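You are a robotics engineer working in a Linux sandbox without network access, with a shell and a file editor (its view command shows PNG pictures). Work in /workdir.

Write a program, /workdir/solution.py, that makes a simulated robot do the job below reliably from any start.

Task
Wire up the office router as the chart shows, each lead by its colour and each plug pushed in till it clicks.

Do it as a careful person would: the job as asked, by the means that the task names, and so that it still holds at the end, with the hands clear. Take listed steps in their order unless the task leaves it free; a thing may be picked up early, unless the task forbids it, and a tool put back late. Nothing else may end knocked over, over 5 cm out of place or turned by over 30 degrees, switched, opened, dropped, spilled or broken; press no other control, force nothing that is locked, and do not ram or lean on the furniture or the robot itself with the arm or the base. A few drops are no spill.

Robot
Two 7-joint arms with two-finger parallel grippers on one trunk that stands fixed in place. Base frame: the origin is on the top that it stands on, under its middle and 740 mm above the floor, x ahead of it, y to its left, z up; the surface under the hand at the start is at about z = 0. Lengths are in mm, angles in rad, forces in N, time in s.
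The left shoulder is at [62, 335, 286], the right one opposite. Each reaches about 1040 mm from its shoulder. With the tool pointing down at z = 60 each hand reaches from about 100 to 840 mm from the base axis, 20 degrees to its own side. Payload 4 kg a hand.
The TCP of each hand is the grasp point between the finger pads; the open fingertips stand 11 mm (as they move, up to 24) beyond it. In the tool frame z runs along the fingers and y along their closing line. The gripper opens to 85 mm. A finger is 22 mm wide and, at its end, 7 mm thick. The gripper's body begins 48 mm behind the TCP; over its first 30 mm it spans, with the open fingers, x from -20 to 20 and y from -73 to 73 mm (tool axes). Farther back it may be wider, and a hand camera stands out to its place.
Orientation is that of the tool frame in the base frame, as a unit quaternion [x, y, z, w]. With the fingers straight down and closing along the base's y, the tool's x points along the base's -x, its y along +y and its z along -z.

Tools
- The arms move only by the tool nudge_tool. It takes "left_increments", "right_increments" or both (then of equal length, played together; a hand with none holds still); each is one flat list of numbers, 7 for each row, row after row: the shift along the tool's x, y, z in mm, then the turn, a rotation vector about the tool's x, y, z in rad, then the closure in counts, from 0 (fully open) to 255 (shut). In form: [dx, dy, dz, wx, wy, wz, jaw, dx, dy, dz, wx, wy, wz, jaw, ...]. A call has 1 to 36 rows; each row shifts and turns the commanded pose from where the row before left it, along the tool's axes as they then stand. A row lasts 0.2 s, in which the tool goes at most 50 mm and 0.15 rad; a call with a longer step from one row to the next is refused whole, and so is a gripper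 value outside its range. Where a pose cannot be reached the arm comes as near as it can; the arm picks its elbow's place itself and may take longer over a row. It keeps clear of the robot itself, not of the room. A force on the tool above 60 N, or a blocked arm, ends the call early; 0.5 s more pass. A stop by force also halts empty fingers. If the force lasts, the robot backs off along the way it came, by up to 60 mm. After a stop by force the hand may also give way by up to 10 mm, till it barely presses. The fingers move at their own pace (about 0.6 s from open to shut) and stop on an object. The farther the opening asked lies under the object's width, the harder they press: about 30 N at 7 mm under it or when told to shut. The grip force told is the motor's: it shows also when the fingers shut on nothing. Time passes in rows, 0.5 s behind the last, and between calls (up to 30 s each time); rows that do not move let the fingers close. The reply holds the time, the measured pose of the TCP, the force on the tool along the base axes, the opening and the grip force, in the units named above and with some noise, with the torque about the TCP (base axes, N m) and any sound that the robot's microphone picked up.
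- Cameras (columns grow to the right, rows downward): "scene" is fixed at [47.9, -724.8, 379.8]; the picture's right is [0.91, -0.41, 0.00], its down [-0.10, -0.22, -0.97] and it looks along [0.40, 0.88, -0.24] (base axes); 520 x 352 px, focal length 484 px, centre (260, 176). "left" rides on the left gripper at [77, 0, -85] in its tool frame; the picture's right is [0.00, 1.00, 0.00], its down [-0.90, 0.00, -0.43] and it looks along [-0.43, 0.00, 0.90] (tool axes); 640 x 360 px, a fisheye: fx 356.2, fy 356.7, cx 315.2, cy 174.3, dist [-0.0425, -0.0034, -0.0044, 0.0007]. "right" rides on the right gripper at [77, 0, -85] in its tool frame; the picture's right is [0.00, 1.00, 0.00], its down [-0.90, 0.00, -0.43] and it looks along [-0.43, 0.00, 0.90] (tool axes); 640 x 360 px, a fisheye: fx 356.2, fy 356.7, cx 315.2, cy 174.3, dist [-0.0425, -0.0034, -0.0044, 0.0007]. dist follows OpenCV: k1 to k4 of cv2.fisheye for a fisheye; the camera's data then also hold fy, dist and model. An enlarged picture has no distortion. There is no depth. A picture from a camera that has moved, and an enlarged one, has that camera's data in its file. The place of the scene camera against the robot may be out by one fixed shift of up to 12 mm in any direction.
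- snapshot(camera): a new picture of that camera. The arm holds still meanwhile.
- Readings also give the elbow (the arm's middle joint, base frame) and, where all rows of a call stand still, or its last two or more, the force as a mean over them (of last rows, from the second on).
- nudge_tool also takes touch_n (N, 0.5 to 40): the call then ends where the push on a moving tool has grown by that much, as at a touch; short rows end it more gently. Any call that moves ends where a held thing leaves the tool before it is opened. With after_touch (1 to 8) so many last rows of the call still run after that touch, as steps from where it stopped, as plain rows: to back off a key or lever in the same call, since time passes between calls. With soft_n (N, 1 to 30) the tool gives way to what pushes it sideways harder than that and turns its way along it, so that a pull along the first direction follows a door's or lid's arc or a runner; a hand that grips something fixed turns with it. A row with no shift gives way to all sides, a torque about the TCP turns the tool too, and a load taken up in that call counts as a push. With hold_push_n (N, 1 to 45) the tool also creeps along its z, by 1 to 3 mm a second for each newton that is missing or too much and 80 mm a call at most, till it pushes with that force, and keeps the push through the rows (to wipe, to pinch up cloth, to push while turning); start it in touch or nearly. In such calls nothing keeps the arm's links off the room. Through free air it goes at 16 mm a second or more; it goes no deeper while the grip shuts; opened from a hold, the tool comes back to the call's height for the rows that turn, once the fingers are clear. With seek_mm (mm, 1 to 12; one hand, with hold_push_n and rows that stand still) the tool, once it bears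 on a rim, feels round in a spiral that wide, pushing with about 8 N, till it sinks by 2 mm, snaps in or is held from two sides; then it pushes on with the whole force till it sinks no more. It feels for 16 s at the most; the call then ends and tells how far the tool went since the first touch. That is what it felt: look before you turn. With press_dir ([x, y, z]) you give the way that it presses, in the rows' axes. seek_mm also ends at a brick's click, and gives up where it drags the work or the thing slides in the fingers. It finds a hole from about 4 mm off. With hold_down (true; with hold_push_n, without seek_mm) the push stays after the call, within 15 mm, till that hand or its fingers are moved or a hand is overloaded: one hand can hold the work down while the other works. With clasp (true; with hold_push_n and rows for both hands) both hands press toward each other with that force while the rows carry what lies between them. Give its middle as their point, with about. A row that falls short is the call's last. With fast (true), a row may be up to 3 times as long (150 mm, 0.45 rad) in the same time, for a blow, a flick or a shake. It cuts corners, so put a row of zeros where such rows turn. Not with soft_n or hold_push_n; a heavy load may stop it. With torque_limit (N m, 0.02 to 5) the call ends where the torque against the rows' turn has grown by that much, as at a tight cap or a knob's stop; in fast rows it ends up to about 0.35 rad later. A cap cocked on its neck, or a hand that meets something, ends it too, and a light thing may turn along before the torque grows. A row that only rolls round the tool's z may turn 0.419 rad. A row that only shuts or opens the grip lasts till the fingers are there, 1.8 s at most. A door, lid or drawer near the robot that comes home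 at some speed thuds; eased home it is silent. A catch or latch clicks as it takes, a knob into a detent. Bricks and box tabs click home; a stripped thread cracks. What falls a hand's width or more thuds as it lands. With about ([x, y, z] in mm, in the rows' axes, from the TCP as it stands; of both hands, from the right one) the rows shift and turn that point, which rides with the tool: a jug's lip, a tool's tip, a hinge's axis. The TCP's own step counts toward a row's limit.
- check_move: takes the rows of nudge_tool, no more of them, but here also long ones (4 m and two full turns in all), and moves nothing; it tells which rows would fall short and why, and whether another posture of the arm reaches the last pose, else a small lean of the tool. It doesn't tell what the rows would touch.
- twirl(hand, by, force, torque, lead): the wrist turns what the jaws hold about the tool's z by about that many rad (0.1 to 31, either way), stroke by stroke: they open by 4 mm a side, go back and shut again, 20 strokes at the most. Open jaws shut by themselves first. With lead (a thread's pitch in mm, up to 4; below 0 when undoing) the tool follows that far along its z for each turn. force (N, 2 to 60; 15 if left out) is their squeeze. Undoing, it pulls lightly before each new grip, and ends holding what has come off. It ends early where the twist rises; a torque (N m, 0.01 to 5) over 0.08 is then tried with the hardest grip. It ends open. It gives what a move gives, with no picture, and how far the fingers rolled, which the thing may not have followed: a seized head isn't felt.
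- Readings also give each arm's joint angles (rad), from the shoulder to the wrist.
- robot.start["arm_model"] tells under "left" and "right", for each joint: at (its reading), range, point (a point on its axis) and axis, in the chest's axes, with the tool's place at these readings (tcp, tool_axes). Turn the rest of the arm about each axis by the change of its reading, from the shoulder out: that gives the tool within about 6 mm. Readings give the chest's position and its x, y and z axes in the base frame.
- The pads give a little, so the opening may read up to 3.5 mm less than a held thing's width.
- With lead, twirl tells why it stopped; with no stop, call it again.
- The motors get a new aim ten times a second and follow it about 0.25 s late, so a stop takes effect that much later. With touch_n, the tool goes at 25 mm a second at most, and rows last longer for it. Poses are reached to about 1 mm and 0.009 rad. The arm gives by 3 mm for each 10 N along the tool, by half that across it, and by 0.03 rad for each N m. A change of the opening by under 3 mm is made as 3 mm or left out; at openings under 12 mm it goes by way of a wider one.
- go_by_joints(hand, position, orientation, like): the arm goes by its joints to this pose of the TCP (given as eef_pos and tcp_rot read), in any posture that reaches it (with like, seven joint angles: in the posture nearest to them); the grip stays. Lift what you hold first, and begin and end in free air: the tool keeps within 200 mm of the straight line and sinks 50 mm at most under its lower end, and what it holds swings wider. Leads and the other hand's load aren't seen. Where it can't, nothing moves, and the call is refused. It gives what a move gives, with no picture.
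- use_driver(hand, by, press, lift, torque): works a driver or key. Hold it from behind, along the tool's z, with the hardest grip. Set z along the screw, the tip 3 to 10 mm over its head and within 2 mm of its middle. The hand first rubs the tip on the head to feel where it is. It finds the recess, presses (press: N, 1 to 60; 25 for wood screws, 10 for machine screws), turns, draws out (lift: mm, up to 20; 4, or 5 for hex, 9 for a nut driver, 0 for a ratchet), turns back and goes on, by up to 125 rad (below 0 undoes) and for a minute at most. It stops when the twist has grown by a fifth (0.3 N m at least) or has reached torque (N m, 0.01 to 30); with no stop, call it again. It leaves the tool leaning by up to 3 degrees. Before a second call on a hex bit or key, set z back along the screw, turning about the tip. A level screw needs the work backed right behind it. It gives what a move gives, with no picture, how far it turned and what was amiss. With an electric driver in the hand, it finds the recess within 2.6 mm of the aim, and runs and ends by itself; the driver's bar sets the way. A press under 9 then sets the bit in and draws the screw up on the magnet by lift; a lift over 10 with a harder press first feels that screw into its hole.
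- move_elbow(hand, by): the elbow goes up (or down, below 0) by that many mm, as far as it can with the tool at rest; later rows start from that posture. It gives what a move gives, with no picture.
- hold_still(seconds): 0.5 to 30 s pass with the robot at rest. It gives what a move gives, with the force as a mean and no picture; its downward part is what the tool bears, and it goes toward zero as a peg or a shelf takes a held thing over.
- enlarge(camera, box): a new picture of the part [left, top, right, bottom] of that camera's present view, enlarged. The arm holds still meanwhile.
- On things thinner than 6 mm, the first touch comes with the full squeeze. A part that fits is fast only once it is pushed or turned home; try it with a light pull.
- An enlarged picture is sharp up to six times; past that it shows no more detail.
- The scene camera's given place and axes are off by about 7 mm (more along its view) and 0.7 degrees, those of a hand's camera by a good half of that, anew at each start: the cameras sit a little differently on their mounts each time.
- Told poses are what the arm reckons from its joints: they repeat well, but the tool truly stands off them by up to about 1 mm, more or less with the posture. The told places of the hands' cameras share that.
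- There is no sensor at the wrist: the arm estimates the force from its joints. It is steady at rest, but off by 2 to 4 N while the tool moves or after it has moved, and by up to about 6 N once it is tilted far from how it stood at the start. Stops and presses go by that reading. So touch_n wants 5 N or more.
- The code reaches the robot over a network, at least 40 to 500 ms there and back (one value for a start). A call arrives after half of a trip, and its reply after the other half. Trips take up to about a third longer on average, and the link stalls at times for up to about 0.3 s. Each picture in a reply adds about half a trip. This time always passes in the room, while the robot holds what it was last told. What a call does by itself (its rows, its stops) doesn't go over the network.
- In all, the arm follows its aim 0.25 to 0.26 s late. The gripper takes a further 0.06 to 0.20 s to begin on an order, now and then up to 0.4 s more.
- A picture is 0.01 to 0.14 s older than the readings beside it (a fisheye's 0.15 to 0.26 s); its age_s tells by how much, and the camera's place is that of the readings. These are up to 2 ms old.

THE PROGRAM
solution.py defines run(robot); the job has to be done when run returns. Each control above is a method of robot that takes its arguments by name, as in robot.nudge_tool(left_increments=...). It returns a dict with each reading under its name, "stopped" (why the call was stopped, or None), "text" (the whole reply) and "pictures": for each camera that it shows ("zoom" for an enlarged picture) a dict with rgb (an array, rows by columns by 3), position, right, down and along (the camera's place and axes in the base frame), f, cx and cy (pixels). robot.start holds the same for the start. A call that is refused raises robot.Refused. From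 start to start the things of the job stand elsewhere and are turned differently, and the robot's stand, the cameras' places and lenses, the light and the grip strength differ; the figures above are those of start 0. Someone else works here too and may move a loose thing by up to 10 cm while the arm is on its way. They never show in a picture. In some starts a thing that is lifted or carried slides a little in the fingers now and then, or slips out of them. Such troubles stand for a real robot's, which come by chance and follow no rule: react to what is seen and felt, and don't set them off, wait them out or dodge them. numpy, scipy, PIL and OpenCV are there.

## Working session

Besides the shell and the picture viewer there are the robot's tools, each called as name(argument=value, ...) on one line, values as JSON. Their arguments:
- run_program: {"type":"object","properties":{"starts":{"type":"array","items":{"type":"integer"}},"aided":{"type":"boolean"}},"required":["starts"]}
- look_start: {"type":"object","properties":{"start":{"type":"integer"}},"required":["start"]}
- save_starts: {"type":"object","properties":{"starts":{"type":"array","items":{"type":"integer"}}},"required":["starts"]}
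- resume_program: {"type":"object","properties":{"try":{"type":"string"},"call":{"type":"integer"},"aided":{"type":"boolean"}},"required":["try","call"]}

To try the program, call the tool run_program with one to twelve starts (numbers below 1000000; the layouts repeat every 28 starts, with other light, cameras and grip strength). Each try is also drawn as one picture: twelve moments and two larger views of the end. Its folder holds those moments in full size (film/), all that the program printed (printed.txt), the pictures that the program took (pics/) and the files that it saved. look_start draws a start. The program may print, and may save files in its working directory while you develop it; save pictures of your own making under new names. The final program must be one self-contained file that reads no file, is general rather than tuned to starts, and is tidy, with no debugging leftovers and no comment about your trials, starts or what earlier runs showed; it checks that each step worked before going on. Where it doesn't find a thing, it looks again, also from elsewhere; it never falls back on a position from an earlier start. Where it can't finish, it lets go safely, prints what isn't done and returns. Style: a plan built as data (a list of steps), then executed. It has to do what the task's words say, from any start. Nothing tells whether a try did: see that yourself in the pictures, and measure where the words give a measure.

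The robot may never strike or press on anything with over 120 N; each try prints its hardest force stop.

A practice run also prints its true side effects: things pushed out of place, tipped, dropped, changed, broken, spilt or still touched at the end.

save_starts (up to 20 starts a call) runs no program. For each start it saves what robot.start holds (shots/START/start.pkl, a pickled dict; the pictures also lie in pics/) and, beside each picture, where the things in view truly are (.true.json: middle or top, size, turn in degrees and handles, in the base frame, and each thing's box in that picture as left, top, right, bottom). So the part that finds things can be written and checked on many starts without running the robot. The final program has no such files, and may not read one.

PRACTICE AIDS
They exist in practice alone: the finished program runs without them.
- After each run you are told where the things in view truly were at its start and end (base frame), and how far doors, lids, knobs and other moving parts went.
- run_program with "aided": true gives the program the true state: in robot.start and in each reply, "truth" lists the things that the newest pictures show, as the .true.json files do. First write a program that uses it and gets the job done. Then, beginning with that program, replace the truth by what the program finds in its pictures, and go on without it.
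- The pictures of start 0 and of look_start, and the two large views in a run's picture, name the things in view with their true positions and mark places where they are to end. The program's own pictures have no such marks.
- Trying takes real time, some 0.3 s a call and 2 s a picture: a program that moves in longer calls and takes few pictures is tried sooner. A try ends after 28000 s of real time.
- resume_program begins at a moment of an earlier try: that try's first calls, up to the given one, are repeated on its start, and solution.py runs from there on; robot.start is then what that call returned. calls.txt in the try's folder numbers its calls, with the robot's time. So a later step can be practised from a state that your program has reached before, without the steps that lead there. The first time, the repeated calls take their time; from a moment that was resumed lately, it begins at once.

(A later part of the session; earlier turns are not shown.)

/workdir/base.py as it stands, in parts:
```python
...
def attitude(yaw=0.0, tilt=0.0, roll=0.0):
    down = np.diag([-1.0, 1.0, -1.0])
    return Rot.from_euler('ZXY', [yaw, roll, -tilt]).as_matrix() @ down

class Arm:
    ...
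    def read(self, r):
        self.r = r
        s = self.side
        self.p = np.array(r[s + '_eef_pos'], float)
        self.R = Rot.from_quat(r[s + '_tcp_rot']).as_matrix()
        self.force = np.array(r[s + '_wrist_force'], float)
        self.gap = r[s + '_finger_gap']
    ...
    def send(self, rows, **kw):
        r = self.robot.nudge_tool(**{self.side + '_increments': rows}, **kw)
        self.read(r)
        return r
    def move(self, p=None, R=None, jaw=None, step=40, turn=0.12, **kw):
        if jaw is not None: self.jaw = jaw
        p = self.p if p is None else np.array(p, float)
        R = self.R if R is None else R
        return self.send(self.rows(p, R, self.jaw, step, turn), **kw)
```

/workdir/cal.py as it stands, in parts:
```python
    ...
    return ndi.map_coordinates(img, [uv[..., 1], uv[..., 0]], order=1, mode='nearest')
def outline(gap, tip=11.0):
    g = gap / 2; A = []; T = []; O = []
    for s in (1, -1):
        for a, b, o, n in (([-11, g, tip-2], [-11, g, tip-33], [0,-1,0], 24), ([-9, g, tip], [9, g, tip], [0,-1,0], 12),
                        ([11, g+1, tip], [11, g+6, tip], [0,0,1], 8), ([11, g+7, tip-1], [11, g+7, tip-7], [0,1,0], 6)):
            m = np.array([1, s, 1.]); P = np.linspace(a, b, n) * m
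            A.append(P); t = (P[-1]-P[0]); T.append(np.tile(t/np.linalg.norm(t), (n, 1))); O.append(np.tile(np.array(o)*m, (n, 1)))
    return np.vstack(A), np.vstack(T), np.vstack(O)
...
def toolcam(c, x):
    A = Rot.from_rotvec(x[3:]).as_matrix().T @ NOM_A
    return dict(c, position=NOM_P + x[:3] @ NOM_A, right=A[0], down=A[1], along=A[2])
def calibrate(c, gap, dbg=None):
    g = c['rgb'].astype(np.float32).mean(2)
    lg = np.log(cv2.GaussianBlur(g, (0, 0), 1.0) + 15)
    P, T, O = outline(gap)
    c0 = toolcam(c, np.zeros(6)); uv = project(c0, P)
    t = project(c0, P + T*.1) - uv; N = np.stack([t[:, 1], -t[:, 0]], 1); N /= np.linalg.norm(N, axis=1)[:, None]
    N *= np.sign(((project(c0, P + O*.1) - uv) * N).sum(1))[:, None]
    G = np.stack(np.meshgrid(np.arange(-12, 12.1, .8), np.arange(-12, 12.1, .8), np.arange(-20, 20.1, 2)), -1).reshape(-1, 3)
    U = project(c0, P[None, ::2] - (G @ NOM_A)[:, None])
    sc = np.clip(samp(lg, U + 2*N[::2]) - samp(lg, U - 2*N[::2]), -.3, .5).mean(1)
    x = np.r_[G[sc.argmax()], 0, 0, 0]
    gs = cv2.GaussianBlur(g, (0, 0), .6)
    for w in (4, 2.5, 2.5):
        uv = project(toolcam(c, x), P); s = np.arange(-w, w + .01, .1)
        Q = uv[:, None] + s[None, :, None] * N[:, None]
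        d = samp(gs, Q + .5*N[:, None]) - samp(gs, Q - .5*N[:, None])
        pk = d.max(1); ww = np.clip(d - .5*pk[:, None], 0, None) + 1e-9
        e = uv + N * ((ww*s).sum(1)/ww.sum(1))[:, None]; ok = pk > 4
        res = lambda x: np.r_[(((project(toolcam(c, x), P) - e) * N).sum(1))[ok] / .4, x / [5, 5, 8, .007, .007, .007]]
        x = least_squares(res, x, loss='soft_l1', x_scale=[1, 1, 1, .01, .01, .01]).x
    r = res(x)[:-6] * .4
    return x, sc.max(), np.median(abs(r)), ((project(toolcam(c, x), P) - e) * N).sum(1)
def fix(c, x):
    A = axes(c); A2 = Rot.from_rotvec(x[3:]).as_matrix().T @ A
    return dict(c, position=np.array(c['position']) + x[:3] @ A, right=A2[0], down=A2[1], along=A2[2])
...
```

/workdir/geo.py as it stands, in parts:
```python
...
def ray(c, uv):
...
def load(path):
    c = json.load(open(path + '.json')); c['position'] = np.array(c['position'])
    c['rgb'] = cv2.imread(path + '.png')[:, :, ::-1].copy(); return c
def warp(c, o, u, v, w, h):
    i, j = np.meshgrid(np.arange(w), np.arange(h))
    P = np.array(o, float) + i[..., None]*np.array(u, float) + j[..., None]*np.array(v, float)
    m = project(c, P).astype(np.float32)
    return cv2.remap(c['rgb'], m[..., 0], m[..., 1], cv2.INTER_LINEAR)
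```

run_program(starts=[0,3,18], aided=true)

```text
start 0: the program ran to its end; ended at 58 s after 53 calls; force stops 0; side effects: none; picture: runs/005_start0/film.png
truly, at the start (base frame, mm): black lead middle [265.0, 150.0, 3.0]; black plug middle [392.0, 164.0, 7.0], turned -110.0 degrees; black plug middle [356.0, 61.0, 7.0], turned -110.0 degrees; yellow lead middle [220.0, 257.0, 4.0]; yellow plug middle [337.0, 315.0, 7.0], turned -87.0 degrees; yellow plug middle [339.0, 204.0, 7.0], turned -90.0 degrees; blue lead middle [256.0, -74.0, 3.0]; blue plug middle [389.0, -48.0, 7.0], turned -97.0 degrees; blue plug middle [354.0, -145.0, 7.0], turned -103.0 degrees; red lead middle [283.0, -37.0, 4.0]; red plug middle [405.0, 2.0, 7.0], turned -96.0 degrees; red plug middle [393.0, -107.0, 7.0], turned -98.0 degrees; chart middle [659.0, 102.0, 170.0], turned -85.0 degrees
truly, at the end (base frame, mm): black lead middle [265.0, 150.0, 3.0]; black plug middle [392.0, 164.0, 7.0], turned -110.0 degrees; black plug middle [356.0, 61.0, 7.0], turned -110.0 degrees; yellow lead middle [220.0, 257.0, 4.0]; yellow plug middle [337.0, 315.0, 7.0], turned -87.0 degrees; yellow plug middle [339.0, 204.0, 7.0], turned -90.0 degrees; blue lead middle [256.0, -74.0, 3.0]; blue plug middle [389.0, -48.0, 7.0], turned -97.0 degrees; blue plug middle [354.0, -145.0, 7.0], turned -103.0 degrees; red lead middle [283.0, -37.0, 4.0]; red plug middle [405.0, 2.0, 7.0], turned -96.0 degrees; red plug middle [393.0, -107.0, 7.0], turned -98.0 degrees; divide keycap middle [338.0, -506.0, 6.0], turned -81.0 degrees; three keycap middle [286.0, -506.0, 6.0], turned -79.0 degrees; volume knob middle [395.0, -506.0, 8.0], turned 0.0 degrees; eight keycap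 middle [312.0, -558.0, 6.0], turned -104.0 degrees
[370, 60, 150] 0 0 [370.1  60.  150.8] [ 7.68312452e+01 -6.24904875e-02 -8.44547562e+01] [ 0.23 -0.11  0.  ]
[370, -100, 150] 0 10 [370.8 -99.8 150.1] [ 77.02843466  -0.34150242 -84.43242049] [-0.24  0.02  0.09]
[370, 60, 150] 50 0 [369.6  59.7 150. ] [ 76.84452504  -0.15075027 -84.41383918] [-0.01 -0.26  0.05]
[370, 60, 150] -50 0 [370.5  59.9 150.1] [ 76.96138619  -0.38921384 -84.22127729] [ 0.1   0.21 -0.16]
[380, 60, 130] 0 25 [379.1  60.1 129.7] [ 7.71772268e+01 -1.27282512e-02 -8.42379695e+01] [-0.02 -0.07  0.11]
[340, 200, 150] 0 0 [340.3 199.5 149.5] [ 76.66161335  -0.2235689  -84.50797036] [ 0.23 -0.23 -0.34]
[370, -60, 150] 0 0 [370.3 -60.  151. ] [ 76.1617996    1.10730061 -84.7002017 ] [ 0.34 -0.23  0.  ]
[370, 100, 150] 0 10 [370.1  99.8 148.9] [ 76.21734748   1.22258703 -84.33137746] [ 0.13  0.24 -0.22]
[370, -60, 150] 50 0 [370.3 -59.8 151.2] [ 7.58543410e+01 -4.66303654e-02 -8.43083434e+01] [-0.46 -0.09  0.05]
[370, -60, 150] -50 0 [370.7 -59.7 149.6] [ 77.08587406   0.92144104 -84.56109606] [0.05 0.1  0.2 ]
[380, -60, 130] 0 25 [379.9 -59.7 130.1] [ 76.43389794   0.64550436 -84.44615189] [ 0.14 -0.18 -0.09]
[340, -200, 150] 0 0 [ 339.6 -200.6  150. ] [ 76.30075439   0.55439246 -84.49773682] [ 0.34  0.   -0.11]
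dict_keys(['stopped', 'text', 'taken', 'truth', 'pictures'])

start 3: the program ran to its end; ended at 61 s after 53 calls; force stops 0; side effects: none; picture: runs/005_start3/film.png
truly, at the start (base frame, mm): black lead middle [253.0, 76.0, 3.0]; black plug middle [380.0, 95.0, 7.0], turned -107.0 degrees; black plug middle [347.0, -10.0, 7.0], turned -107.0 degrees; yellow lead middle [157.0, 51.0, 3.0]; yellow plug middle [241.0, 151.0, 7.0], turned -66.0 degrees; yellow plug middle [287.0, 51.0, 7.0], turned -65.0 degrees; blue lead middle [135.0, -158.0, 3.0]; blue plug middle [262.0, -133.0, 7.0], turned -104.0 degrees; blue plug middle [236.0, -240.0, 7.0], turned -104.0 degrees; red lead middle [274.0, -173.0, 3.0]; red plug middle [385.0, -105.0, 7.0], turned -84.0 degrees; red plug middle [397.0, -215.0, 7.0], turned -84.0 degrees; chart middle [655.0, 113.0, 170.0], turned -88.0 degrees
truly, at the end (base frame, mm): black lead middle [253.0, 76.0, 3.0]; black plug middle [380.0, 95.0, 7.0], turned -107.0 degrees; black plug middle [347.0, -10.0, 7.0], turned -107.0 degrees; yellow lead middle [157.0, 51.0, 3.0]; yellow plug middle [241.0, 151.0, 7.0], turned -66.0 degrees; yellow plug middle [287.0, 51.0, 7.0], turned -65.0 degrees; blue lead middle [135.0, -158.0, 3.0]; blue plug middle [262.0, -133.0, 7.0], turned -104.0 degrees; blue plug middle [236.0, -240.0, 7.0], turned -104.0 degrees; red lead middle [274.0, -173.0, 3.0]; red plug middle [385.0, -105.0, 7.0], turned -84.0 degrees; red plug middle [397.0, -215.0, 7.0], turned -84.0 degrees; divide keycap middle [338.0, -556.0, 6.0], turned -81.0 degrees; three keycap middle [286.0, -556.0, 6.0], turned -79.0 degrees; volume knob middle [395.0, -556.0, 8.0], turned 0.0 degrees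; eight keycap middle [312.0, -608.0, 6.0], turned -104.0 degrees
[370, 60, 150] 0 0 [370.4  59.8 150.1] [ 7.66626004e+01 -1.50447097e-02 -8.45073102e+01] [-0.11 -0.23  0.11]
[370, -100, 150] 0 10 [368.9 -99.6 149.4] [ 77.0447719  -0.3809547 -84.558666 ] [ 0.13  0.13 -0.22]
[370, 60, 150] 50 0 [369.9  60.  150.6] [ 7.69207267e+01 -1.50189994e-02 -8.42746200e+01] [-0.06 -0.15  0.05]
[370, 60, 150] -50 0 [370.3  60.3 150.8] [ 76.78946516  -0.48807681 -84.16436195] [-0.1   0.05 -0.16]
[380, 60, 130] 0 25 [379.5  59.8 129.7] [ 76.81613528  -0.16813026 -84.50487024] [0.11 0.04 0.02]
[340, 200, 150] 0 0 [340. 200. 150.] [ 76.7004466   -0.14659955 -84.6       ] [0.   0.   0.11]
[370, -60, 150] 0 0 [369.7 -59.6 150.3] [ 76.23223421   0.58486909 -84.4506625 ] [ 0.23 -0.11 -0.11]
[370, 100, 150] 0 10 [370.  100.  149.7] [ 76.11329665   0.42479796 -84.09396898] [-0.22  0.13 -0.13]
[370, -60, 150] 50 0 [370.9 -60.2 149.8] [ 75.96407985  -0.17746468 -84.40561047] [ 0.3  -0.11  0.05]
[370, -60, 150] -50 0 [369.9 -59.7 149.8] [ 76.89708248   1.06229313 -84.32840707] [-0.06  0.15  0.2 ]
[380, -60, 130] 0 25 [380. -60. 130.] [ 76.15858591   0.62938814 -84.09669234] [ 0.05 -0.18 -0.22]
[340, -200, 150] 0 0 [ 340.5 -200.5  150.7] [ 76.09806722   0.46639227 -84.50193278] [-0.23  0.    0.23]
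dict_keys(['stopped', 'text', 'taken', 'truth', 'pictures'])

start 18: the program ran to its end; ended at 54 s after 53 calls; force stops 0; side effects: none; picture: runs/005_start18/film.png
truly, at the start (base frame, mm): black lead middle [238.0, 23.0, 3.0]; black plug middle [334.0, 108.0, 7.0], turned -74.0 degrees; black plug middle [365.0, 3.0, 7.0], turned -74.0 degrees; yellow lead middle [270.0, 295.0, 3.0]; yellow plug middle [400.0, 290.0, 7.0], turned -117.0 degrees; yellow plug middle [349.0, 193.0, 7.0], turned -117.0 degrees; blue lead middle [276.0, -307.0, 3.0]; blue plug middle [360.0, -208.0, 7.0], turned -65.0 degrees; blue plug middle [406.0, -309.0, 7.0], turned -65.0 degrees; red lead middle [235.0, -143.0, 3.0]; red plug middle [329.0, -53.0, 7.0], turned -71.0 degrees; red plug middle [364.0, -157.0, 7.0], turned -71.0 degrees; chart middle [659.0, 29.0, 170.0], turned -88.0 degrees
truly, at the end (base frame, mm): black lead middle [238.0, 23.0, 3.0]; black plug middle [334.0, 108.0, 7.0], turned -74.0 degrees; black plug middle [365.0, 3.0, 7.0], turned -74.0 degrees; yellow lead middle [270.0, 295.0, 3.0]; yellow plug middle [400.0, 290.0, 7.0], turned -117.0 degrees; yellow plug middle [349.0, 193.0, 7.0], turned -117.0 degrees; blue lead middle [276.0, -307.0, 3.0]; blue plug middle [360.0, -208.0, 7.0], turned -65.0 degrees; blue plug middle [406.0, -309.0, 7.0], turned -65.0 degrees; red lead middle [235.0, -143.0, 3.0]; red plug middle [329.0, -53.0, 7.0], turned -71.0 degrees; red plug middle [364.0, -157.0, 7.0], turned -71.0 degrees; divide keycap middle [338.0, -556.0, 6.0], turned -81.0 degrees; three keycap middle [286.0, -556.0, 6.0], turned -79.0 degrees; volume knob middle [395.0, -556.0, 8.0], turned 0.0 degrees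; eight keycap middle [312.0, -608.0, 6.0], turned -104.0 degrees
[370, 60, 150] 0 0 [369.6  60.2 150.3] [ 7.72075373e+01 -3.86768585e-02 -8.43382161e+01] [ 0.11  0.34 -0.23]
[370, -100, 150] 0 10 [ 369.8 -100.5  150.2] [ 77.05516469   0.30329496 -84.62446223] [-0.35 -0.1   0.08]
[370, 60, 150] 50 0 [370.   60.  150.4] [ 76.4201038    0.30086176 -84.45109364] [-0.11 -0.3  -0.1 ]
[370, 60, 150] -50 0 [370.1  60.4 150.7] [ 77.14113883   0.35960075 -84.56066099] [ 0.05  0.1  -0.05]
[380, 60, 130] 0 25 [380.7  59.9 130.6] [ 76.69506557   0.25888643 -84.56328929] [ 0.16 -0.07 -0.2 ]
[340, 200, 150] 0 0 [339.4 199.9 149.4] [ 76.93122984   0.20806246 -84.35403123] [ 0.   -0.11  0.23]
[370, -60, 150] 0 0 [370.5 -59.6 150.1] [ 76.6664362   -1.11546311 -84.35166449] [ 0.23  0.11 -0.11]
[370, 100, 150] 0 10 [369.3 100.3 150.5] [ 76.68814314  -1.04090537 -84.06494643] [-0.24  0.02  0.09]
[370, -60, 150] 50 0 [369.8 -60.  149.4] [ 77.47517059  -0.51689055 -84.34014919] [ 0.05 -0.1   0.05]
[370, -60, 150] -50 0 [370.3 -60.2 149.6] [ 76.29374294  -0.60881423 -84.53563824] [0.26 0.01 0.2 ]
[380, -60, 130] 0 25 [380.  -60.3 129.9] [ 76.91136139  -0.63128405 -84.3332317 ] [-0.11 -0.07 -0.02]
[340, -200, 150] 0 0 [ 339.8 -200.   149.9] [ 76.66471272  -0.96902788 -84.25077334] [ 0.23  0.11 -0.23]
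dict_keys(['stopped', 'text', 'taken', 'truth', 'pictures'])
```

```bash
cd /workdir; python3 - <<'E'
from geo import *
ims=[]
for run in ('005_start3','005_start18'):
    o=pickle.load(open(f'runs/{run}/out.pkl','rb'))
    row=[]
    for e in o:
        if e['tag'] in('fing','fing180') and e['side']=='left':
            c=e['r']['pictures']['zoom']; print({k:v for k,v in c.items() if k in('f','cx','cy')}, e['last']['left_finger_gap'], c['rgb'].shape)
            row.append(cv2.resize((255*(c['rgb']/255.)**0.55).astype(np.uint8),(900,900),interpolation=cv2.INTER_CUBIC)[300:])
    ims.append(np.hstack(row))
cv2.imwrite('v/a.png',np.vstack(ims)[:,:,::-1])
print(o[3]['r']['truth'])
E
```

```text
{'f': 577.6, 'cx': 308.2, 'cy': 249.1} 85.3 (640, 640, 3)
{'f': 983.2, 'cx': 320.5, 'cy': 43.6} 25.5 (640, 640, 3)
{'f': 577.6, 'cx': 308.2, 'cy': 249.1} 85.2 (640, 640, 3)
{'f': 983.2, 'cx': 320.5, 'cy': 43.6} 24.7 (640, 640, 3)
[{'name': 'black lead', 'centre': [238.0, 23.0, 3.0], 'corners': [[314.0, 102.0, 7.0], [168.0, 39.0, 2.0], [196.0, -32.0, 2.0], [344.0, -3.0, 7.0]], 'top_z': 7.0}, {'name': 'black plug', 'centre': [334.0, 108.0, 7.0], 'size': [13.0, 13.0, 46.0], 'yaw': -74.0, 'tilt': 90, 'foot_top_z': [0.0, 13.0]}, {'name': 'black plug', 'centre': [365.0, 3.0, 7.0], 'size': [13.0, 13.0, 46.0], 'yaw': -74.0, 'tilt': 90, 'foot_top_z': [0.0, 13.0]}, {'name': 'yellow lead', 'centre': [270.0, 295.0, 3.0], 'corners': [[244.0, 358.0, 2.0], [199.0, 288.0, 2.0], [329.0, 203.0, 7.0], [379.0, 301.0, 7.0]], 'top_z': 7.0}, {'name': 'yellow plug', 'centre': [400.0, 290.0, 7.0], 'size': [14.0, 13.0, 50.0], 'yaw': -117.0, 'tilt': 90, 'foot_top_z': [0.0, 13.0]}, {'name': 'yellow plug', 'centre': [349.0, 193.0, 7.0], 'size': [14.0, 13.0, 50.0], 'yaw': -117.0, 'tilt': 90, 'foot_top_z': [0.0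, 13.0]}, {'name': 'blue lead', 'centre': [276.0, -307.0, 3.0], 'corners': [[339.0, -218.0, 7.0], [215.0, -286.0, 2.0], [238.0, -367.0, 2.0], [385.0, -318.0, 7.0]], 'top_z': 7.0}, {'name': 'blue plug', 'centre': [360.0, -208.0, 7.0], 'size': [14.0, 13.0, 50.0], 'yaw': -65.0, 'tilt': 90, 'foot_top_z': [0.0, 13.0]}, {'name': 'blue plug', 'centre': [406.0, -309.0, 7.0], 'size': [14.0, 13.0, 50.0], 'yaw': -65.0, 'tilt': 90, 'foot_top_z': [0.0, 13.0]}, {'name': 'red lead', 'centre': [235.0, -143.0, 3.0], 'corners': [[307.0, -61.0, 7.0], [169.0, -127.0, 2.0], [197.0, -197.0, 2.0], [342.0, -165.0, 7.0]], 'top_z': 7.0}, {'name': 'red plug', 'centre': [329.0, -53.0, 7.0], 'size': [14.0, 13.0, 50.0], 'yaw': -71.0, 'tilt': 90, 'foot_top_z': [0.0, 13.0]}, {'name': 'red plug', 'centre': [364.0, -157.0, 7.0], 'size': [14.0, 13.0, 50.0], 'yaw': -71.0, 'tilt': 90, 'foot_top_z': [0.0, 13.0]}, {'name': 'chart', 'centre': [659.0, 29.0, 170.0], 'size': [420.0, 193.0, 340.0], 'yaw': -88.0, 'tilt': 0, 'foot_top_z': [0.0, 340.0]}, {'name': 'divide keycap', 'centre': [338.0, -556.0, 6.0], 'size': [18.0, 18.0, 12.0], 'yaw': -81.0, 'tilt': 0, 'foot_top_z': [0.0, 12.0]}, {'name': 'three keycap', 'centre': [286.0, -556.0, 6.0], 'size': [18.0, 18.0, 12.0], 'yaw': -79.0, 'tilt': 0, 'foot_top_z': [0.0, 12.0]}, {'name': 'volume knob', 'centre': [395.0, -556.0, 8.0], 'size': [22.0, 22.0, 16.0], 'yaw': 0.0, 'tilt': 0, 'foot_top_z': [0.0, 16.0]}]
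```

View /workdir/v/a.png

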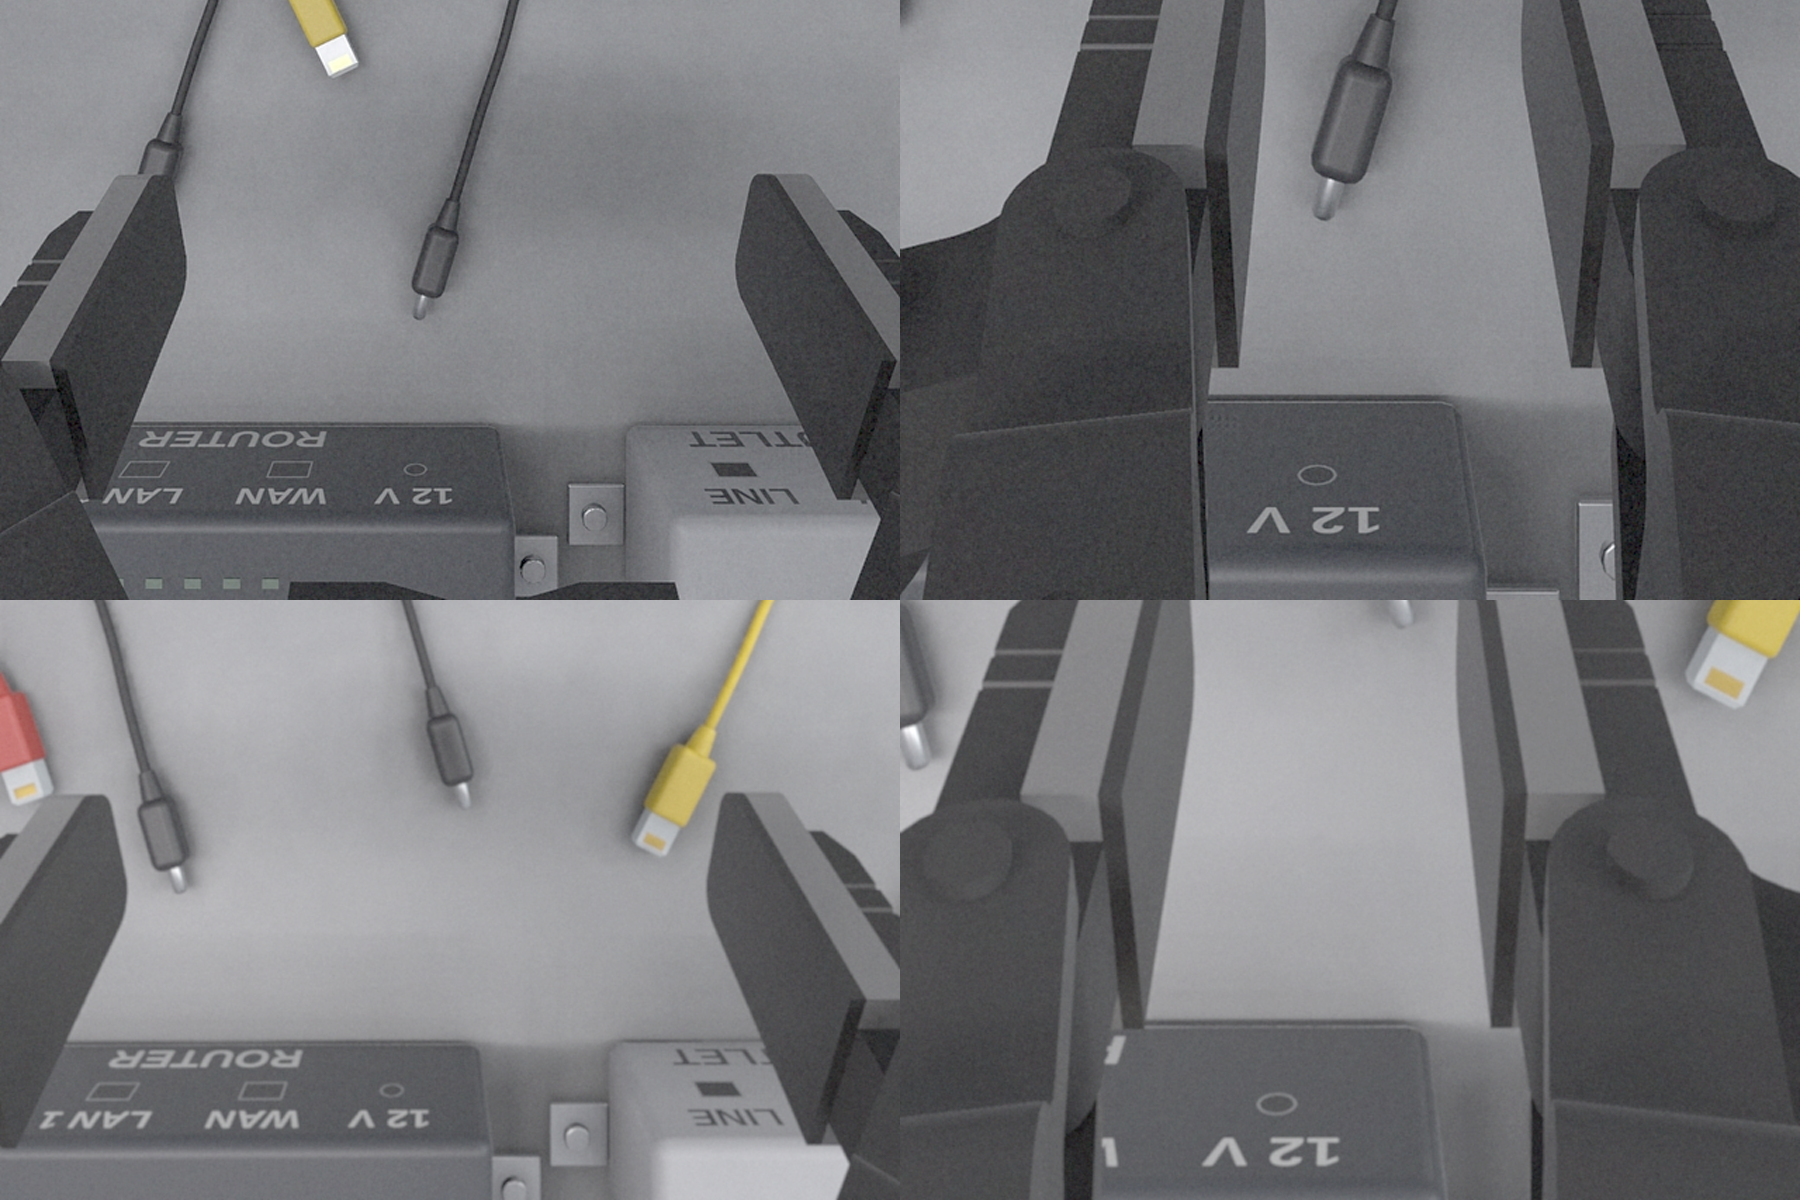

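```bash
cd /workdir; cat > ba.py <<'E'
from cal import *
import itertools, sys
np.set_printoptions(precision=2, suppress=True, linewidth=200)
def ba(views):
    sift = cv2.SIFT_create(contrastThreshold=0.02, enable_precise_upscale=True); F = []
    for c in views:
        g = cv2.cvtColor(c['rgb'], cv2.COLOR_RGB2GRAY); g = cv2.resize(cv2.normalize(g, None, 0, 255, cv2.NORM_MINMAX), None, fx=2, fy=2, interpolation=cv2.INTER_CUBIC)
        k, d = sift.detectAndCompute(g, None); F.append(((np.array([p.pt for p in k]) + .5) / 2 - .5, d))
    M = []
    for i, j in itertools.combinations(range(len(views)), 2):
        m = cv2.BFMatcher().knnMatch(F[i][1], F[j][1], k=2)
        m = [a for a, b in m if a.distance < .75*b.distance]
        a = F[i][0][[x.queryIdx for x in m]]; b = F[j][0][[x.trainIdx for x in m]]
        k = np.linalg.norm(a-b, axis=1) > 4
        M.append((i, j, a[k], b[k]))
    def res(x, off):
        o = []
        for i, j, a, b in M:
            ci, cj = [fix(dict(views[k], cx=views[k]['cx']+off, cy=views[k]['cy']+off), x) for k in (i, j)]
            u, v = ray(ci, a), ray(cj, b); t = cj['position'] - ci['position']
            n1 = np.cross(t, u); n2 = np.cross(t, v)
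            o.append((n1*v).sum(1) / np.sqrt((n1**2).sum(1) + (n2**2).sum(1)) * 356)
        return np.concatenate(o)
    x = np.zeros(6)
    for s in (5, 2, .7):
        x = least_squares(lambda x: np.r_[res(x, -.5), x/[30,30,30,.02,.02,.02]], x, loss='cauchy', f_scale=s, x_scale=[1,1,1,.01,.01,.01]).x
    r = res(x, -.5); return x, (abs(r) < 1.5).sum(), np.median(abs(r[abs(r) < 3]))
if __name__ == '__main__':
    import matplotlib; matplotlib.use('Agg')
E
cat > t1.py <<'E'
from ba import *
ims=[]; XS={}
for run in ('005_start0','005_start3','005_start18'):
    o=pickle.load(open(f'runs/{run}/out.pkl','rb'))
    for h in ('left','right'):
        V=[e['r']['pictures'][h] for e in o if e['side']==h and e['tag'] in('view','fing0')]
        x,n,r=ba(V); print(run,h,x[:3],np.degrees(x[3:]),n,r); XS[run,h]=x
        e=[e for e in o if e['side']==h and e['tag']=='fing'][0]
        c=toolcam(e['r']['pictures']['zoom'],x); c['cx']-=.5; c['cy']-=.5
        row=[]
        for s in (1,-1):
            im=warp(c,[-16,s*42.6,18],[.1,0,0],[0,0,-.1],320,500)
            im=(255*(im/255.)**0.55).astype(np.uint8)
            cv2.rectangle(im,(50,70),(270,445),(255,0,0),1); row.append(im)
        ims.append(np.vstack(row))
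pickle.dump(XS,open('xs.pkl','wb'))
cv2.imwrite('v/a.png',np.hstack(ims)[:,:,::-1])
E
time python3 t1.py; python3 -c "import matplotlib"
```

```text
005_start0 left [ 0.06  2.11 11.  ] [0.29 0.42 0.02] 775 0.3625823126808175
005_start0 right [ 0.97 -0.45 -4.63] [-0.01 -0.23  0.1 ] 744 0.2748048882240176
005_start3 left [-3.22  1.56 -2.79] [-0.17 -0.36  0.18] 767 0.37236395271238465
005_start3 right [ 2.48  1.02 -2.82] [-0.33  0.23  0.12] 746 0.28721670746544486
005_start18 left [1.33 0.47 2.85] [-0.04  0.26  0.3 ] 687 0.3602435324169905
005_start18 right [-0.9  -0.4  -1.03] [ 0.34 -0.53  0.07] 687 0.34533085544650743
real	0m14.998s
user	0m21.954s
sys	0m1.186s
Traceback (most recent call last):
  File "<string>", line 1, in <module>
    import matplotlib
ModuleNotFoundError: No module named 'matplotlib'
```

View /workdir/v/a.png

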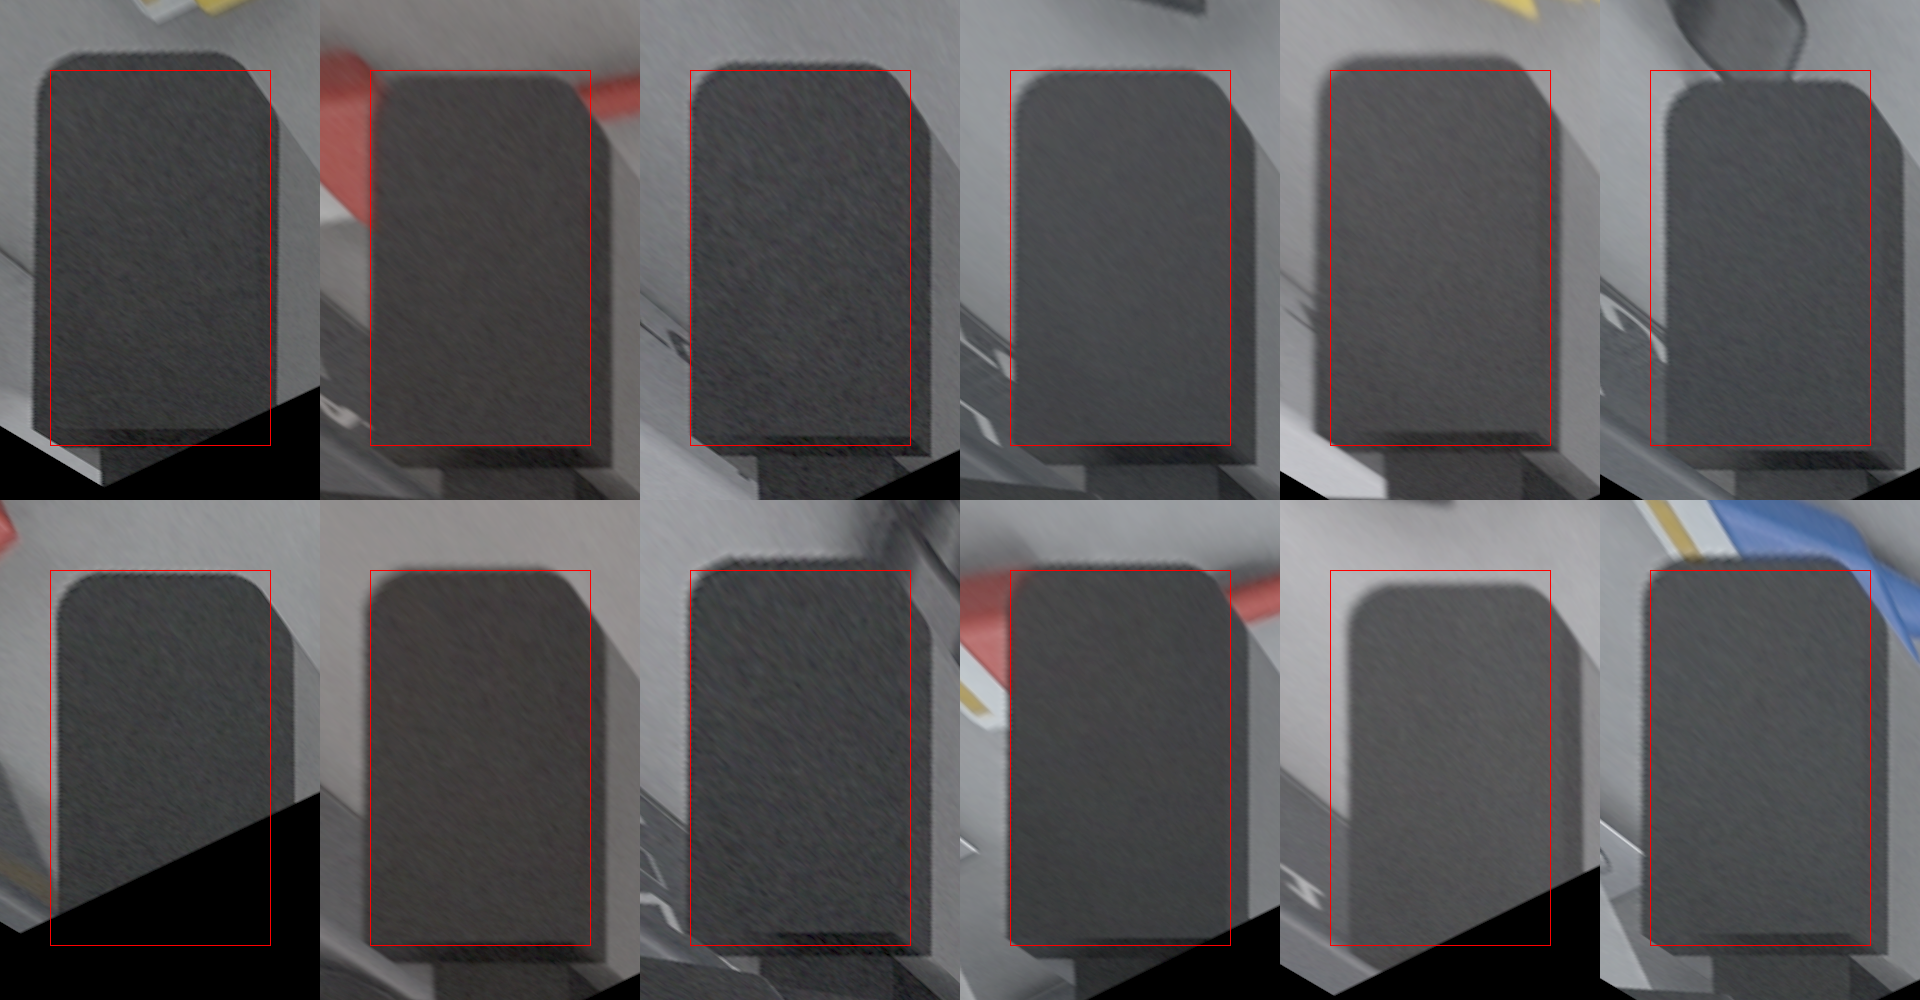

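```bash
cd /workdir; python3 - <<'E'
import re
s=open('cal.py').read()
a=s.index('def outline'); b=s.index('NOM_P =')
s=s[:a]+'''def outline(gap, tip=11.3):
    g = gap / 2; A = []; T = []; O = []
    for s in (1, -1):
        for a, b, o, n in (([-11, g, tip-6], [-11, g, tip-35], [0,-1,0], 24), ([-6, g, tip], [6, g, tip], [0,-1,0], 12),
                        ([10.07, g+1, tip-2.1], [10.07, g+6, tip-2.1], [0,0,1], 12), ([11, g+7.5, tip-4], [11, g+7.5, tip-9], [0,1,0], 6)):
            m = np.array([1, s, 1.]); P = np.linspace(a, b, n) * m
            A.append(P); t = (P[-1]-P[0]); T.append(np.tile(t/np.linalg.norm(t), (n, 1))); O.append(np.tile(np.array(o)*m, (n, 1)))
    return np.vstack(A), np.vstack(T), np.vstack(O)
'''+s[b:]
s=s.replace("    g = c['rgb'].astype(np.float32).mean(2)\n","    c = dict(c, cx=c['cx']-.5, cy=c['cy']-.5); g = c['rgb'].astype(np.float32).mean(2)\n")
open('cal.py','w').write(s)
E
cat > t2.py <<'E'
from cal import *
np.set_printoptions(precision=2, suppress=True, linewidth=200)
XS=pickle.load(open('xs.pkl','rb')); D=[];RR=[]
for run in ('005_start0','005_start3','005_start18'):
    o=pickle.load(open(f'runs/{run}/out.pkl','rb'))
    for h in ('left','right'):
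        x0=XS[run,h]; print(run,h,x0[:3],np.degrees(x0[3:]))
        V=[e['r']['pictures'].get(h) or e['r']['pictures']['zoom'] for e in o if e['side']==h and e['tag'] in('fing','fing0')]
        for c in V:
            x,sc,r,rr=calibrate(c,85.2); print('     ',x[:3],np.degrees(x[3:]),round(sc,2),round(r,2)); D.append(x-x0)
            if 'dist' not in c: RR.append(rr)
D=np.array(D)*[1,1,1,57,57,57]; print(D[::2].mean(0),D[::2].std(0),D[1::2].mean(0),D[1::2].std(0)); print(np.median(RR,0))
E
python3 t2.py; python3 cal.py | tail -17
```

```text
005_start0 left [ 0.06  2.11 11.  ] [0.29 0.42 0.02]
      [ 1.38  1.9  10.37] [0.3  0.05 0.07] 0.36 0.08
      [1.38 3.14 9.89] [0.97 0.12 0.09] 0.42 0.25
005_start0 right [ 0.97 -0.45 -4.63] [-0.01 -0.23  0.1 ]
      [ 0.54 -0.79 -4.58] [ 0.09 -0.12  0.06] 0.37 0.09
      [ 0.5  -0.22 -4.6 ] [ 0.35 -0.05  0.1 ] 0.4 0.22
005_start3 left [-3.22  1.56 -2.79] [-0.17 -0.36  0.18]
      [-3.61  1.79 -3.53] [-0.12 -0.25  0.11] 0.32 0.07
      [-3.87  2.83 -3.7 ] [ 0.35 -0.1   0.06] 0.41 0.18
005_start3 right [ 2.48  1.02 -2.82] [-0.33  0.23  0.12]
      [ 2.31  1.62 -3.25] [0.01 0.25 0.14] 0.33 0.16
      [ 1.81  2.14 -3.29] [0.23 0.5  0.05] 0.42 0.19
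005_start18 left [1.33 0.47 2.85] [-0.04  0.26  0.3 ]
      [2.46 0.74 3.05] [0.13 0.03 0.17] 0.36 0.13
      [2.03 0.85 3.09] [0.14 0.25 0.11] 0.41 0.18
005_start18 right [-0.9  -0.4  -1.03] [ 0.34 -0.53  0.07]
      [-1.77  0.07 -0.9 ] [ 0.47 -0.4   0.03] 0.36 0.09
      [-2.28  0.54 -0.98] [ 0.68 -0.17 -0.08] 0.39 0.2
[ 0.1   0.17 -0.23  0.13 -0.04 -0.03] [0.82 0.34 0.38 0.11 0.19 0.06] [-0.19  0.83 -0.36  0.44  0.13 -0.08] [0.91 0.38 0.51 0.16 0.22 0.09]
[ 0.21  0.11  0.18  0.18  0.16  0.13  0.16  0.15  0.11  0.1   0.06  0.09  0.1   0.04  0.03  0.04 -0.01  0.02  0.08 -0.08  0.04 -0.15  0.01 -0.04 -0.08 -0.02 -0.07 -0.02 -0.02  0.04 -0.01 -0.16 -0.06
 -0.03 -0.01 -0.07 -0.04 -0.03  0.18  0.96  0.03 -0.07 -0.07 -0.07 -0.02 -0.04 -0.06 -0.03  2.36  2.38  2.45  2.05  1.75  2.46  0.17  0.17  0.16  0.14  0.14  0.16  0.12  0.11  0.1   0.07  0.09  0.06
  0.12  0.09  0.05  0.07  0.01 -0.01 -0.08 -0.09 -0.06 -0.04 -0.03  0.   -0.04 -0.07 -0.05 -0.02 -0.08 -0.06 -0.05  0.02 -0.06 -0.07 -0.02 -0.03  0.02 -0.    0.3   0.54 -0.06  0.02 -0.14 -0.09 -0.03
 -0.01 -0.03  0.01  2.2   2.35  1.52  2.25  2.47  0.78]
[ 0.39  0.38  0.3   0.3   0.32  0.28  0.25  0.21  0.18  0.16  0.15  0.13  0.11  0.12  0.06  0.09  0.07  0.05 -0.01 -0.01 -0.06 -0.05 -0.1  -0.15  0.05  0.06  0.07  0.04  0.06  0.13  0.06  0.13  0.1
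  0.09  0.17  0.15 -0.06 -0.01  0.04  0.1   0.03 -0.08 -0.11 -0.1  -0.1  -0.08 -0.09 -0.07  1.82  1.81  1.85  1.9   1.88  1.92  0.35  0.3   0.3   0.33  0.27  0.27  0.25  0.24  0.21  0.21  0.16  0.18
  0.15  0.12  0.08  0.08  0.05 -0.02  0.   -0.05 -0.06 -0.1  -0.15 -0.12  0.06  0.03  0.01  0.04  0.08  0.09  0.09  0.1   0.12  0.16  0.14  0.19 -0.07 -0.05  0.05  0.11  0.06 -0.05 -0.1  -0.11 -0.1
 -0.1  -0.11 -0.08  1.88  1.87  1.92  1.92  1.94  1.94]
[ 1.8   2.69 10.22] [ 0.75 -0.05  0.2 ]
[0.84 3.6  9.91] [ 1.39  0.32 -0.08]
[ 0.46  0.63 -4.81] [ 0.78 -0.04  0.07]
[ 2.93 -0.63 -4.45] [-0.09 -0.84  0.8 ]
[ 0.19  0.38 -4.84] [ 0.72  0.06 -0.09]
out12 [444.96 290.81  35.3 ]
line [443.28 244.69  36.11]
r12 [442.9  135.93  35.94]
wan [441.63  93.59  36.7 ] [447.02  93.84  35.33]
lan1 [441.4   44.18  37.  ] [445.4   43.33  35.87]
lan2 [445.5    0.49  35.62]
wifi [ 446.26 -121.02   35.36]
phone [ 443.32 -241.19   35.63]
```

```bash
cd /workdir; sed -i 's/g+7.5/g+8.0/g' cal.py; cat base.py > solution.py; cat >> solution.py <<'E'
def run(robot):
    L, Rr = Arm(robot, 'left'), Arm(robot, 'right')
    out = []
    d = np.radians
    def shot(A, tag, box=None):
        r = robot.snapshot(camera=A.side) if box is None else robot.enlarge(camera=A.side, box=box)
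        out.append(dict(tag=tag, side=A.side, r=r, last=A.r))
        return r
    def show(A, tag):
        r = A.r
        print(tag, A.p, A.force, r[A.side + '_ft_torque'], A.gap, r[A.side + '_gripper_force'], r['stopped'], {k: v for k, v in r.items() if not k.startswith(('left', 'right', 'chest', 'text', 'truth', 'pictures', 'stopped'))})
    Rr.move([330, -330, 300], attitude())
    L.move([400, 255, 100], attitude(), jaw=170)
    for i in range(3):
        L.send([0, 0, 0, 0, 0, 0, 170] * 2); show(L, 'still')
    for i in range(4):
        L.send([0, 0.3, 0, 0, 0, 0, 170]); show(L, 'y+.3')
    for i in range(3):
        L.move([400, 255, 100], attitude()); show(L, 'goal')
    L.move([380, 255, 35]); L.move([380, 255, 18], touch_n=6, step=1); show(L, 'table'); print(L.r['text'])
    L.move([380, 255, 60])
    for (px, py, yaw), (sx, sy, sz), nose in (((337, 315, 3), (445, 244.3, 35.5), 25), ((392, 164, -20), (445, 290.5, 35.5), 23)):
        a = np.array([np.cos(d(yaw)), np.sin(d(yaw)), 0])
        g = np.array([px, py, 27.5]) - 3 * a
        L.move(g + [0, 0, 50], attitude(d(yaw)), jaw=175); shot(L, 'above')
        L.move(g); L.move(g); show(L, 'down'); shot(L, 'down')
        L.move(jaw=255); show(L, 'grip'); shot(L, 'grip', [245, 170, 385, 310])
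        L.move(g + [0, 0, 35]); show(L, 'lift')
        q = np.array([sx - nose - 3 - 8, sy, sz + 21])
        L.move(q - [10, 0, -5], attitude(), step=20); L.move(q); L.move(q); show(L, 'pre'); shot(L, 'pre'); shot(L, 'prez', [235, 190, 395, 350])
        for i in range(14):
            L.send([-2, 0, 0, 0, 0, 0, 255] + [0, 0, 0, 0, 0, 0, 255] * 2); show(L, f'push{i}')
            if L.force[0] < -35: break
        print(L.r['text'])
        shot(L, 'in', [235, 190, 395, 350])
        L.move(jaw=175); show(L, 'open')
        L.move(L.p + [-5, 0, 60]); r = shot(L, 'after'); print([t for t in r['truth'] if 'plug' in t['name']])
    pickle.dump(out, open('out.pkl', 'wb'))
E
```

```text
(no output)
```

run_program(starts=[0], aided=true)

```text
start 0: the program ran to its end; ended at 73 s after 77 calls; force stops 0; side effects: none; picture: runs/006_start0/film.png
truly, at the start (base frame, mm): black lead middle [265.0, 150.0, 3.0]; black plug middle [392.0, 164.0, 7.0], turned -110.0 degrees; black plug middle [356.0, 61.0, 7.0], turned -110.0 degrees; yellow lead middle [220.0, 257.0, 4.0]; yellow plug middle [337.0, 315.0, 7.0], turned -87.0 degrees; yellow plug middle [339.0, 204.0, 7.0], turned -90.0 degrees; blue lead middle [256.0, -74.0, 3.0]; blue plug middle [389.0, -48.0, 7.0], turned -97.0 degrees; blue plug middle [354.0, -145.0, 7.0], turned -103.0 degrees; red lead middle [283.0, -37.0, 4.0]; red plug middle [405.0, 2.0, 7.0], turned -96.0 degrees; red plug middle [393.0, -107.0, 7.0], turned -98.0 degrees; chart middle [659.0, 102.0, 170.0], turned -85.0 degrees
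truly, at the end (base frame, mm): black lead middle [287.0, 202.0, 5.0]; black plug middle [421.0, 284.0, 7.0], turned -83.0 degrees; black plug middle [356.0, 61.0, 7.0], turned -128.0 degrees; yellow lead middle [271.0, 265.0, 3.0]; yellow plug middle [412.0, 242.0, 7.0], turned -112.0 degrees; yellow plug middle [343.0, 203.0, 7.0], turned -97.0 degrees; blue lead middle [256.0, -74.0, 3.0]; blue plug middle [389.0, -48.0, 7.0], turned -97.0 degrees; blue plug middle [354.0, -145.0, 7.0], turned -103.0 degrees; red lead middle [283.0, -37.0, 4.0]; red plug middle [405.0, 2.0, 7.0], turned -96.0 degrees; red plug middle [393.0, -107.0, 7.0], turned -98.0 degrees; chart middle [659.0, 102.0, 170.0], turned -85.0 degrees; divide keycap middle [338.0, -506.0, 6.0], turned -81.0 degrees; three keycap middle [286.0, -506.0, 6.0], turned -79.0 degrees; volume knob middle [395.0, -506.0, 8.0], turned 0.0 degrees
[-21.5  -0.7   7.1] [0.11, -0.01, -0.04] 12.7 30.0 None {'time': 65.9}
push10 [418.7 290.5  56.7] [-23.9  -1.3   6. ] [0.06, -0.04, -0.05] 12.7 30.1 None {'time': 67.1}
push11 [418.9 290.6  56.5] [-27.1  -1.5   7. ] [0.1, 0.06, -0.09] 13.3 29.7 None {'time': 68.2}
push12 [419.4 290.4  55.6] [-28.6  -0.4   7. ] [0.07, 0.24, 0.0] 12.7 29.9 None {'time': 69.4}
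push13 [420.1 290.6  55.1] [-30.   -1.4   6.9] [0.04, 0.17, -0.03] 12.7 29.9 None {'time': 70.5}
time: 70.5
left_eef_pos: [420.1, 290.6, 55.1]
left_tcp_rot: [0.002, 1.0, 0.003, -0.023]
left_wrist_force: [-30.0, -1.4, 6.9]
left_mean force: [-29.99, -1.3, 6.94]
left_ft_torque: [0.04, 0.17, -0.03]
left_finger_gap: 12.7
left_gripper_force: 29.9
left_joint angles: [-0.136, 0.602, -0.335, 2.065, 0.346, 0.576, 2.698]
left_elbow: [293.2, 368.0, 634.0]
right_eef_pos: [329.9, -330.4, 299.7]
right_tcp_rot: [0.0, 1.0, 0.001, 0.0]
right_wrist_force: [1.3, -0.6, -0.9]
right_mean force: [1.26, -0.56, -0.89]
right_ft_torque: [-0.03, 0.04, -0.03]
right_finger_gap: 85.2
right_gripper_force: 0.2
right_joint angles: [0.689, -0.11, 0.63, 1.969, 0.066, 1.262, 3.06]
right_elbow: [31.9, -361.9, 704.0]
left joints allow a turn about the tool's z of: [1.222, -6.283]
chest position: [0.0, 0.2, 285.5]
chest axes: [[1.0, 0.0, 0.0001], [0.0, 1.0, 0.0001], [-0.0001, -0.0001, 1.0]]
open [434.3 291.9  55.7] [-8.1  3.1 -1. ] [0.0, 0.0, -0.1] 26.4 0.1 None {'time': 71.6}
[{'name': 'black plug', 'centre': [421.0, 284.0, 7.0], 'size': [13.0, 13.0, 46.0], 'yaw': -83.0, 'tilt': 90, 'foot_top_z': [0.0, 13.0]}, {'name': 'black plug', 'centre': [356.0, 61.0, 7.0], 'size': [13.0, 13.0, 46.0], 'yaw': -128.0, 'tilt': 90, 'foot_top_z': [0.0, 13.0]}, {'name': 'yellow plug', 'centre': [412.0, 242.0, 7.0], 'size': [14.0, 13.0, 50.0], 'yaw': -112.0, 'tilt': 90, 'foot_top_z': [0.0, 13.0]}, {'name': 'yellow plug', 'centre': [343.0, 203.0, 7.0], 'size': [14.0, 13.0, 50.0], 'yaw': -97.0, 'tilt': 90, 'foot_top_z': [0.0, 13.0]}, {'name': 'blue plug', 'centre': [389.0, -48.0, 7.0], 'size': [14.0, 13.0, 50.0], 'yaw': -97.0, 'tilt': 90, 'foot_top_z': [0.0, 13.0]}, {'name': 'blue plug', 'centre': [354.0, -145.0, 7.0], 'size': [14.0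, 13.0, 50.0], 'yaw': -103.0, 'tilt': 90, 'foot_top_z': [0.0, 13.0]}, {'name': 'red plug', 'centre': [405.0, 2.0, 7.0], 'size': [14.0, 13.0, 50.0], 'yaw': -96.0, 'tilt': 90, 'foot_top_z': [0.0, 13.0]}, {'name': 'red plug', 'centre': [393.0, -107.0, 7.0], 'size': [14.0, 13.0, 50.0], 'yaw': -98.0, 'tilt': 90, 'foot_top_z': [0.0, 13.0]}]
```

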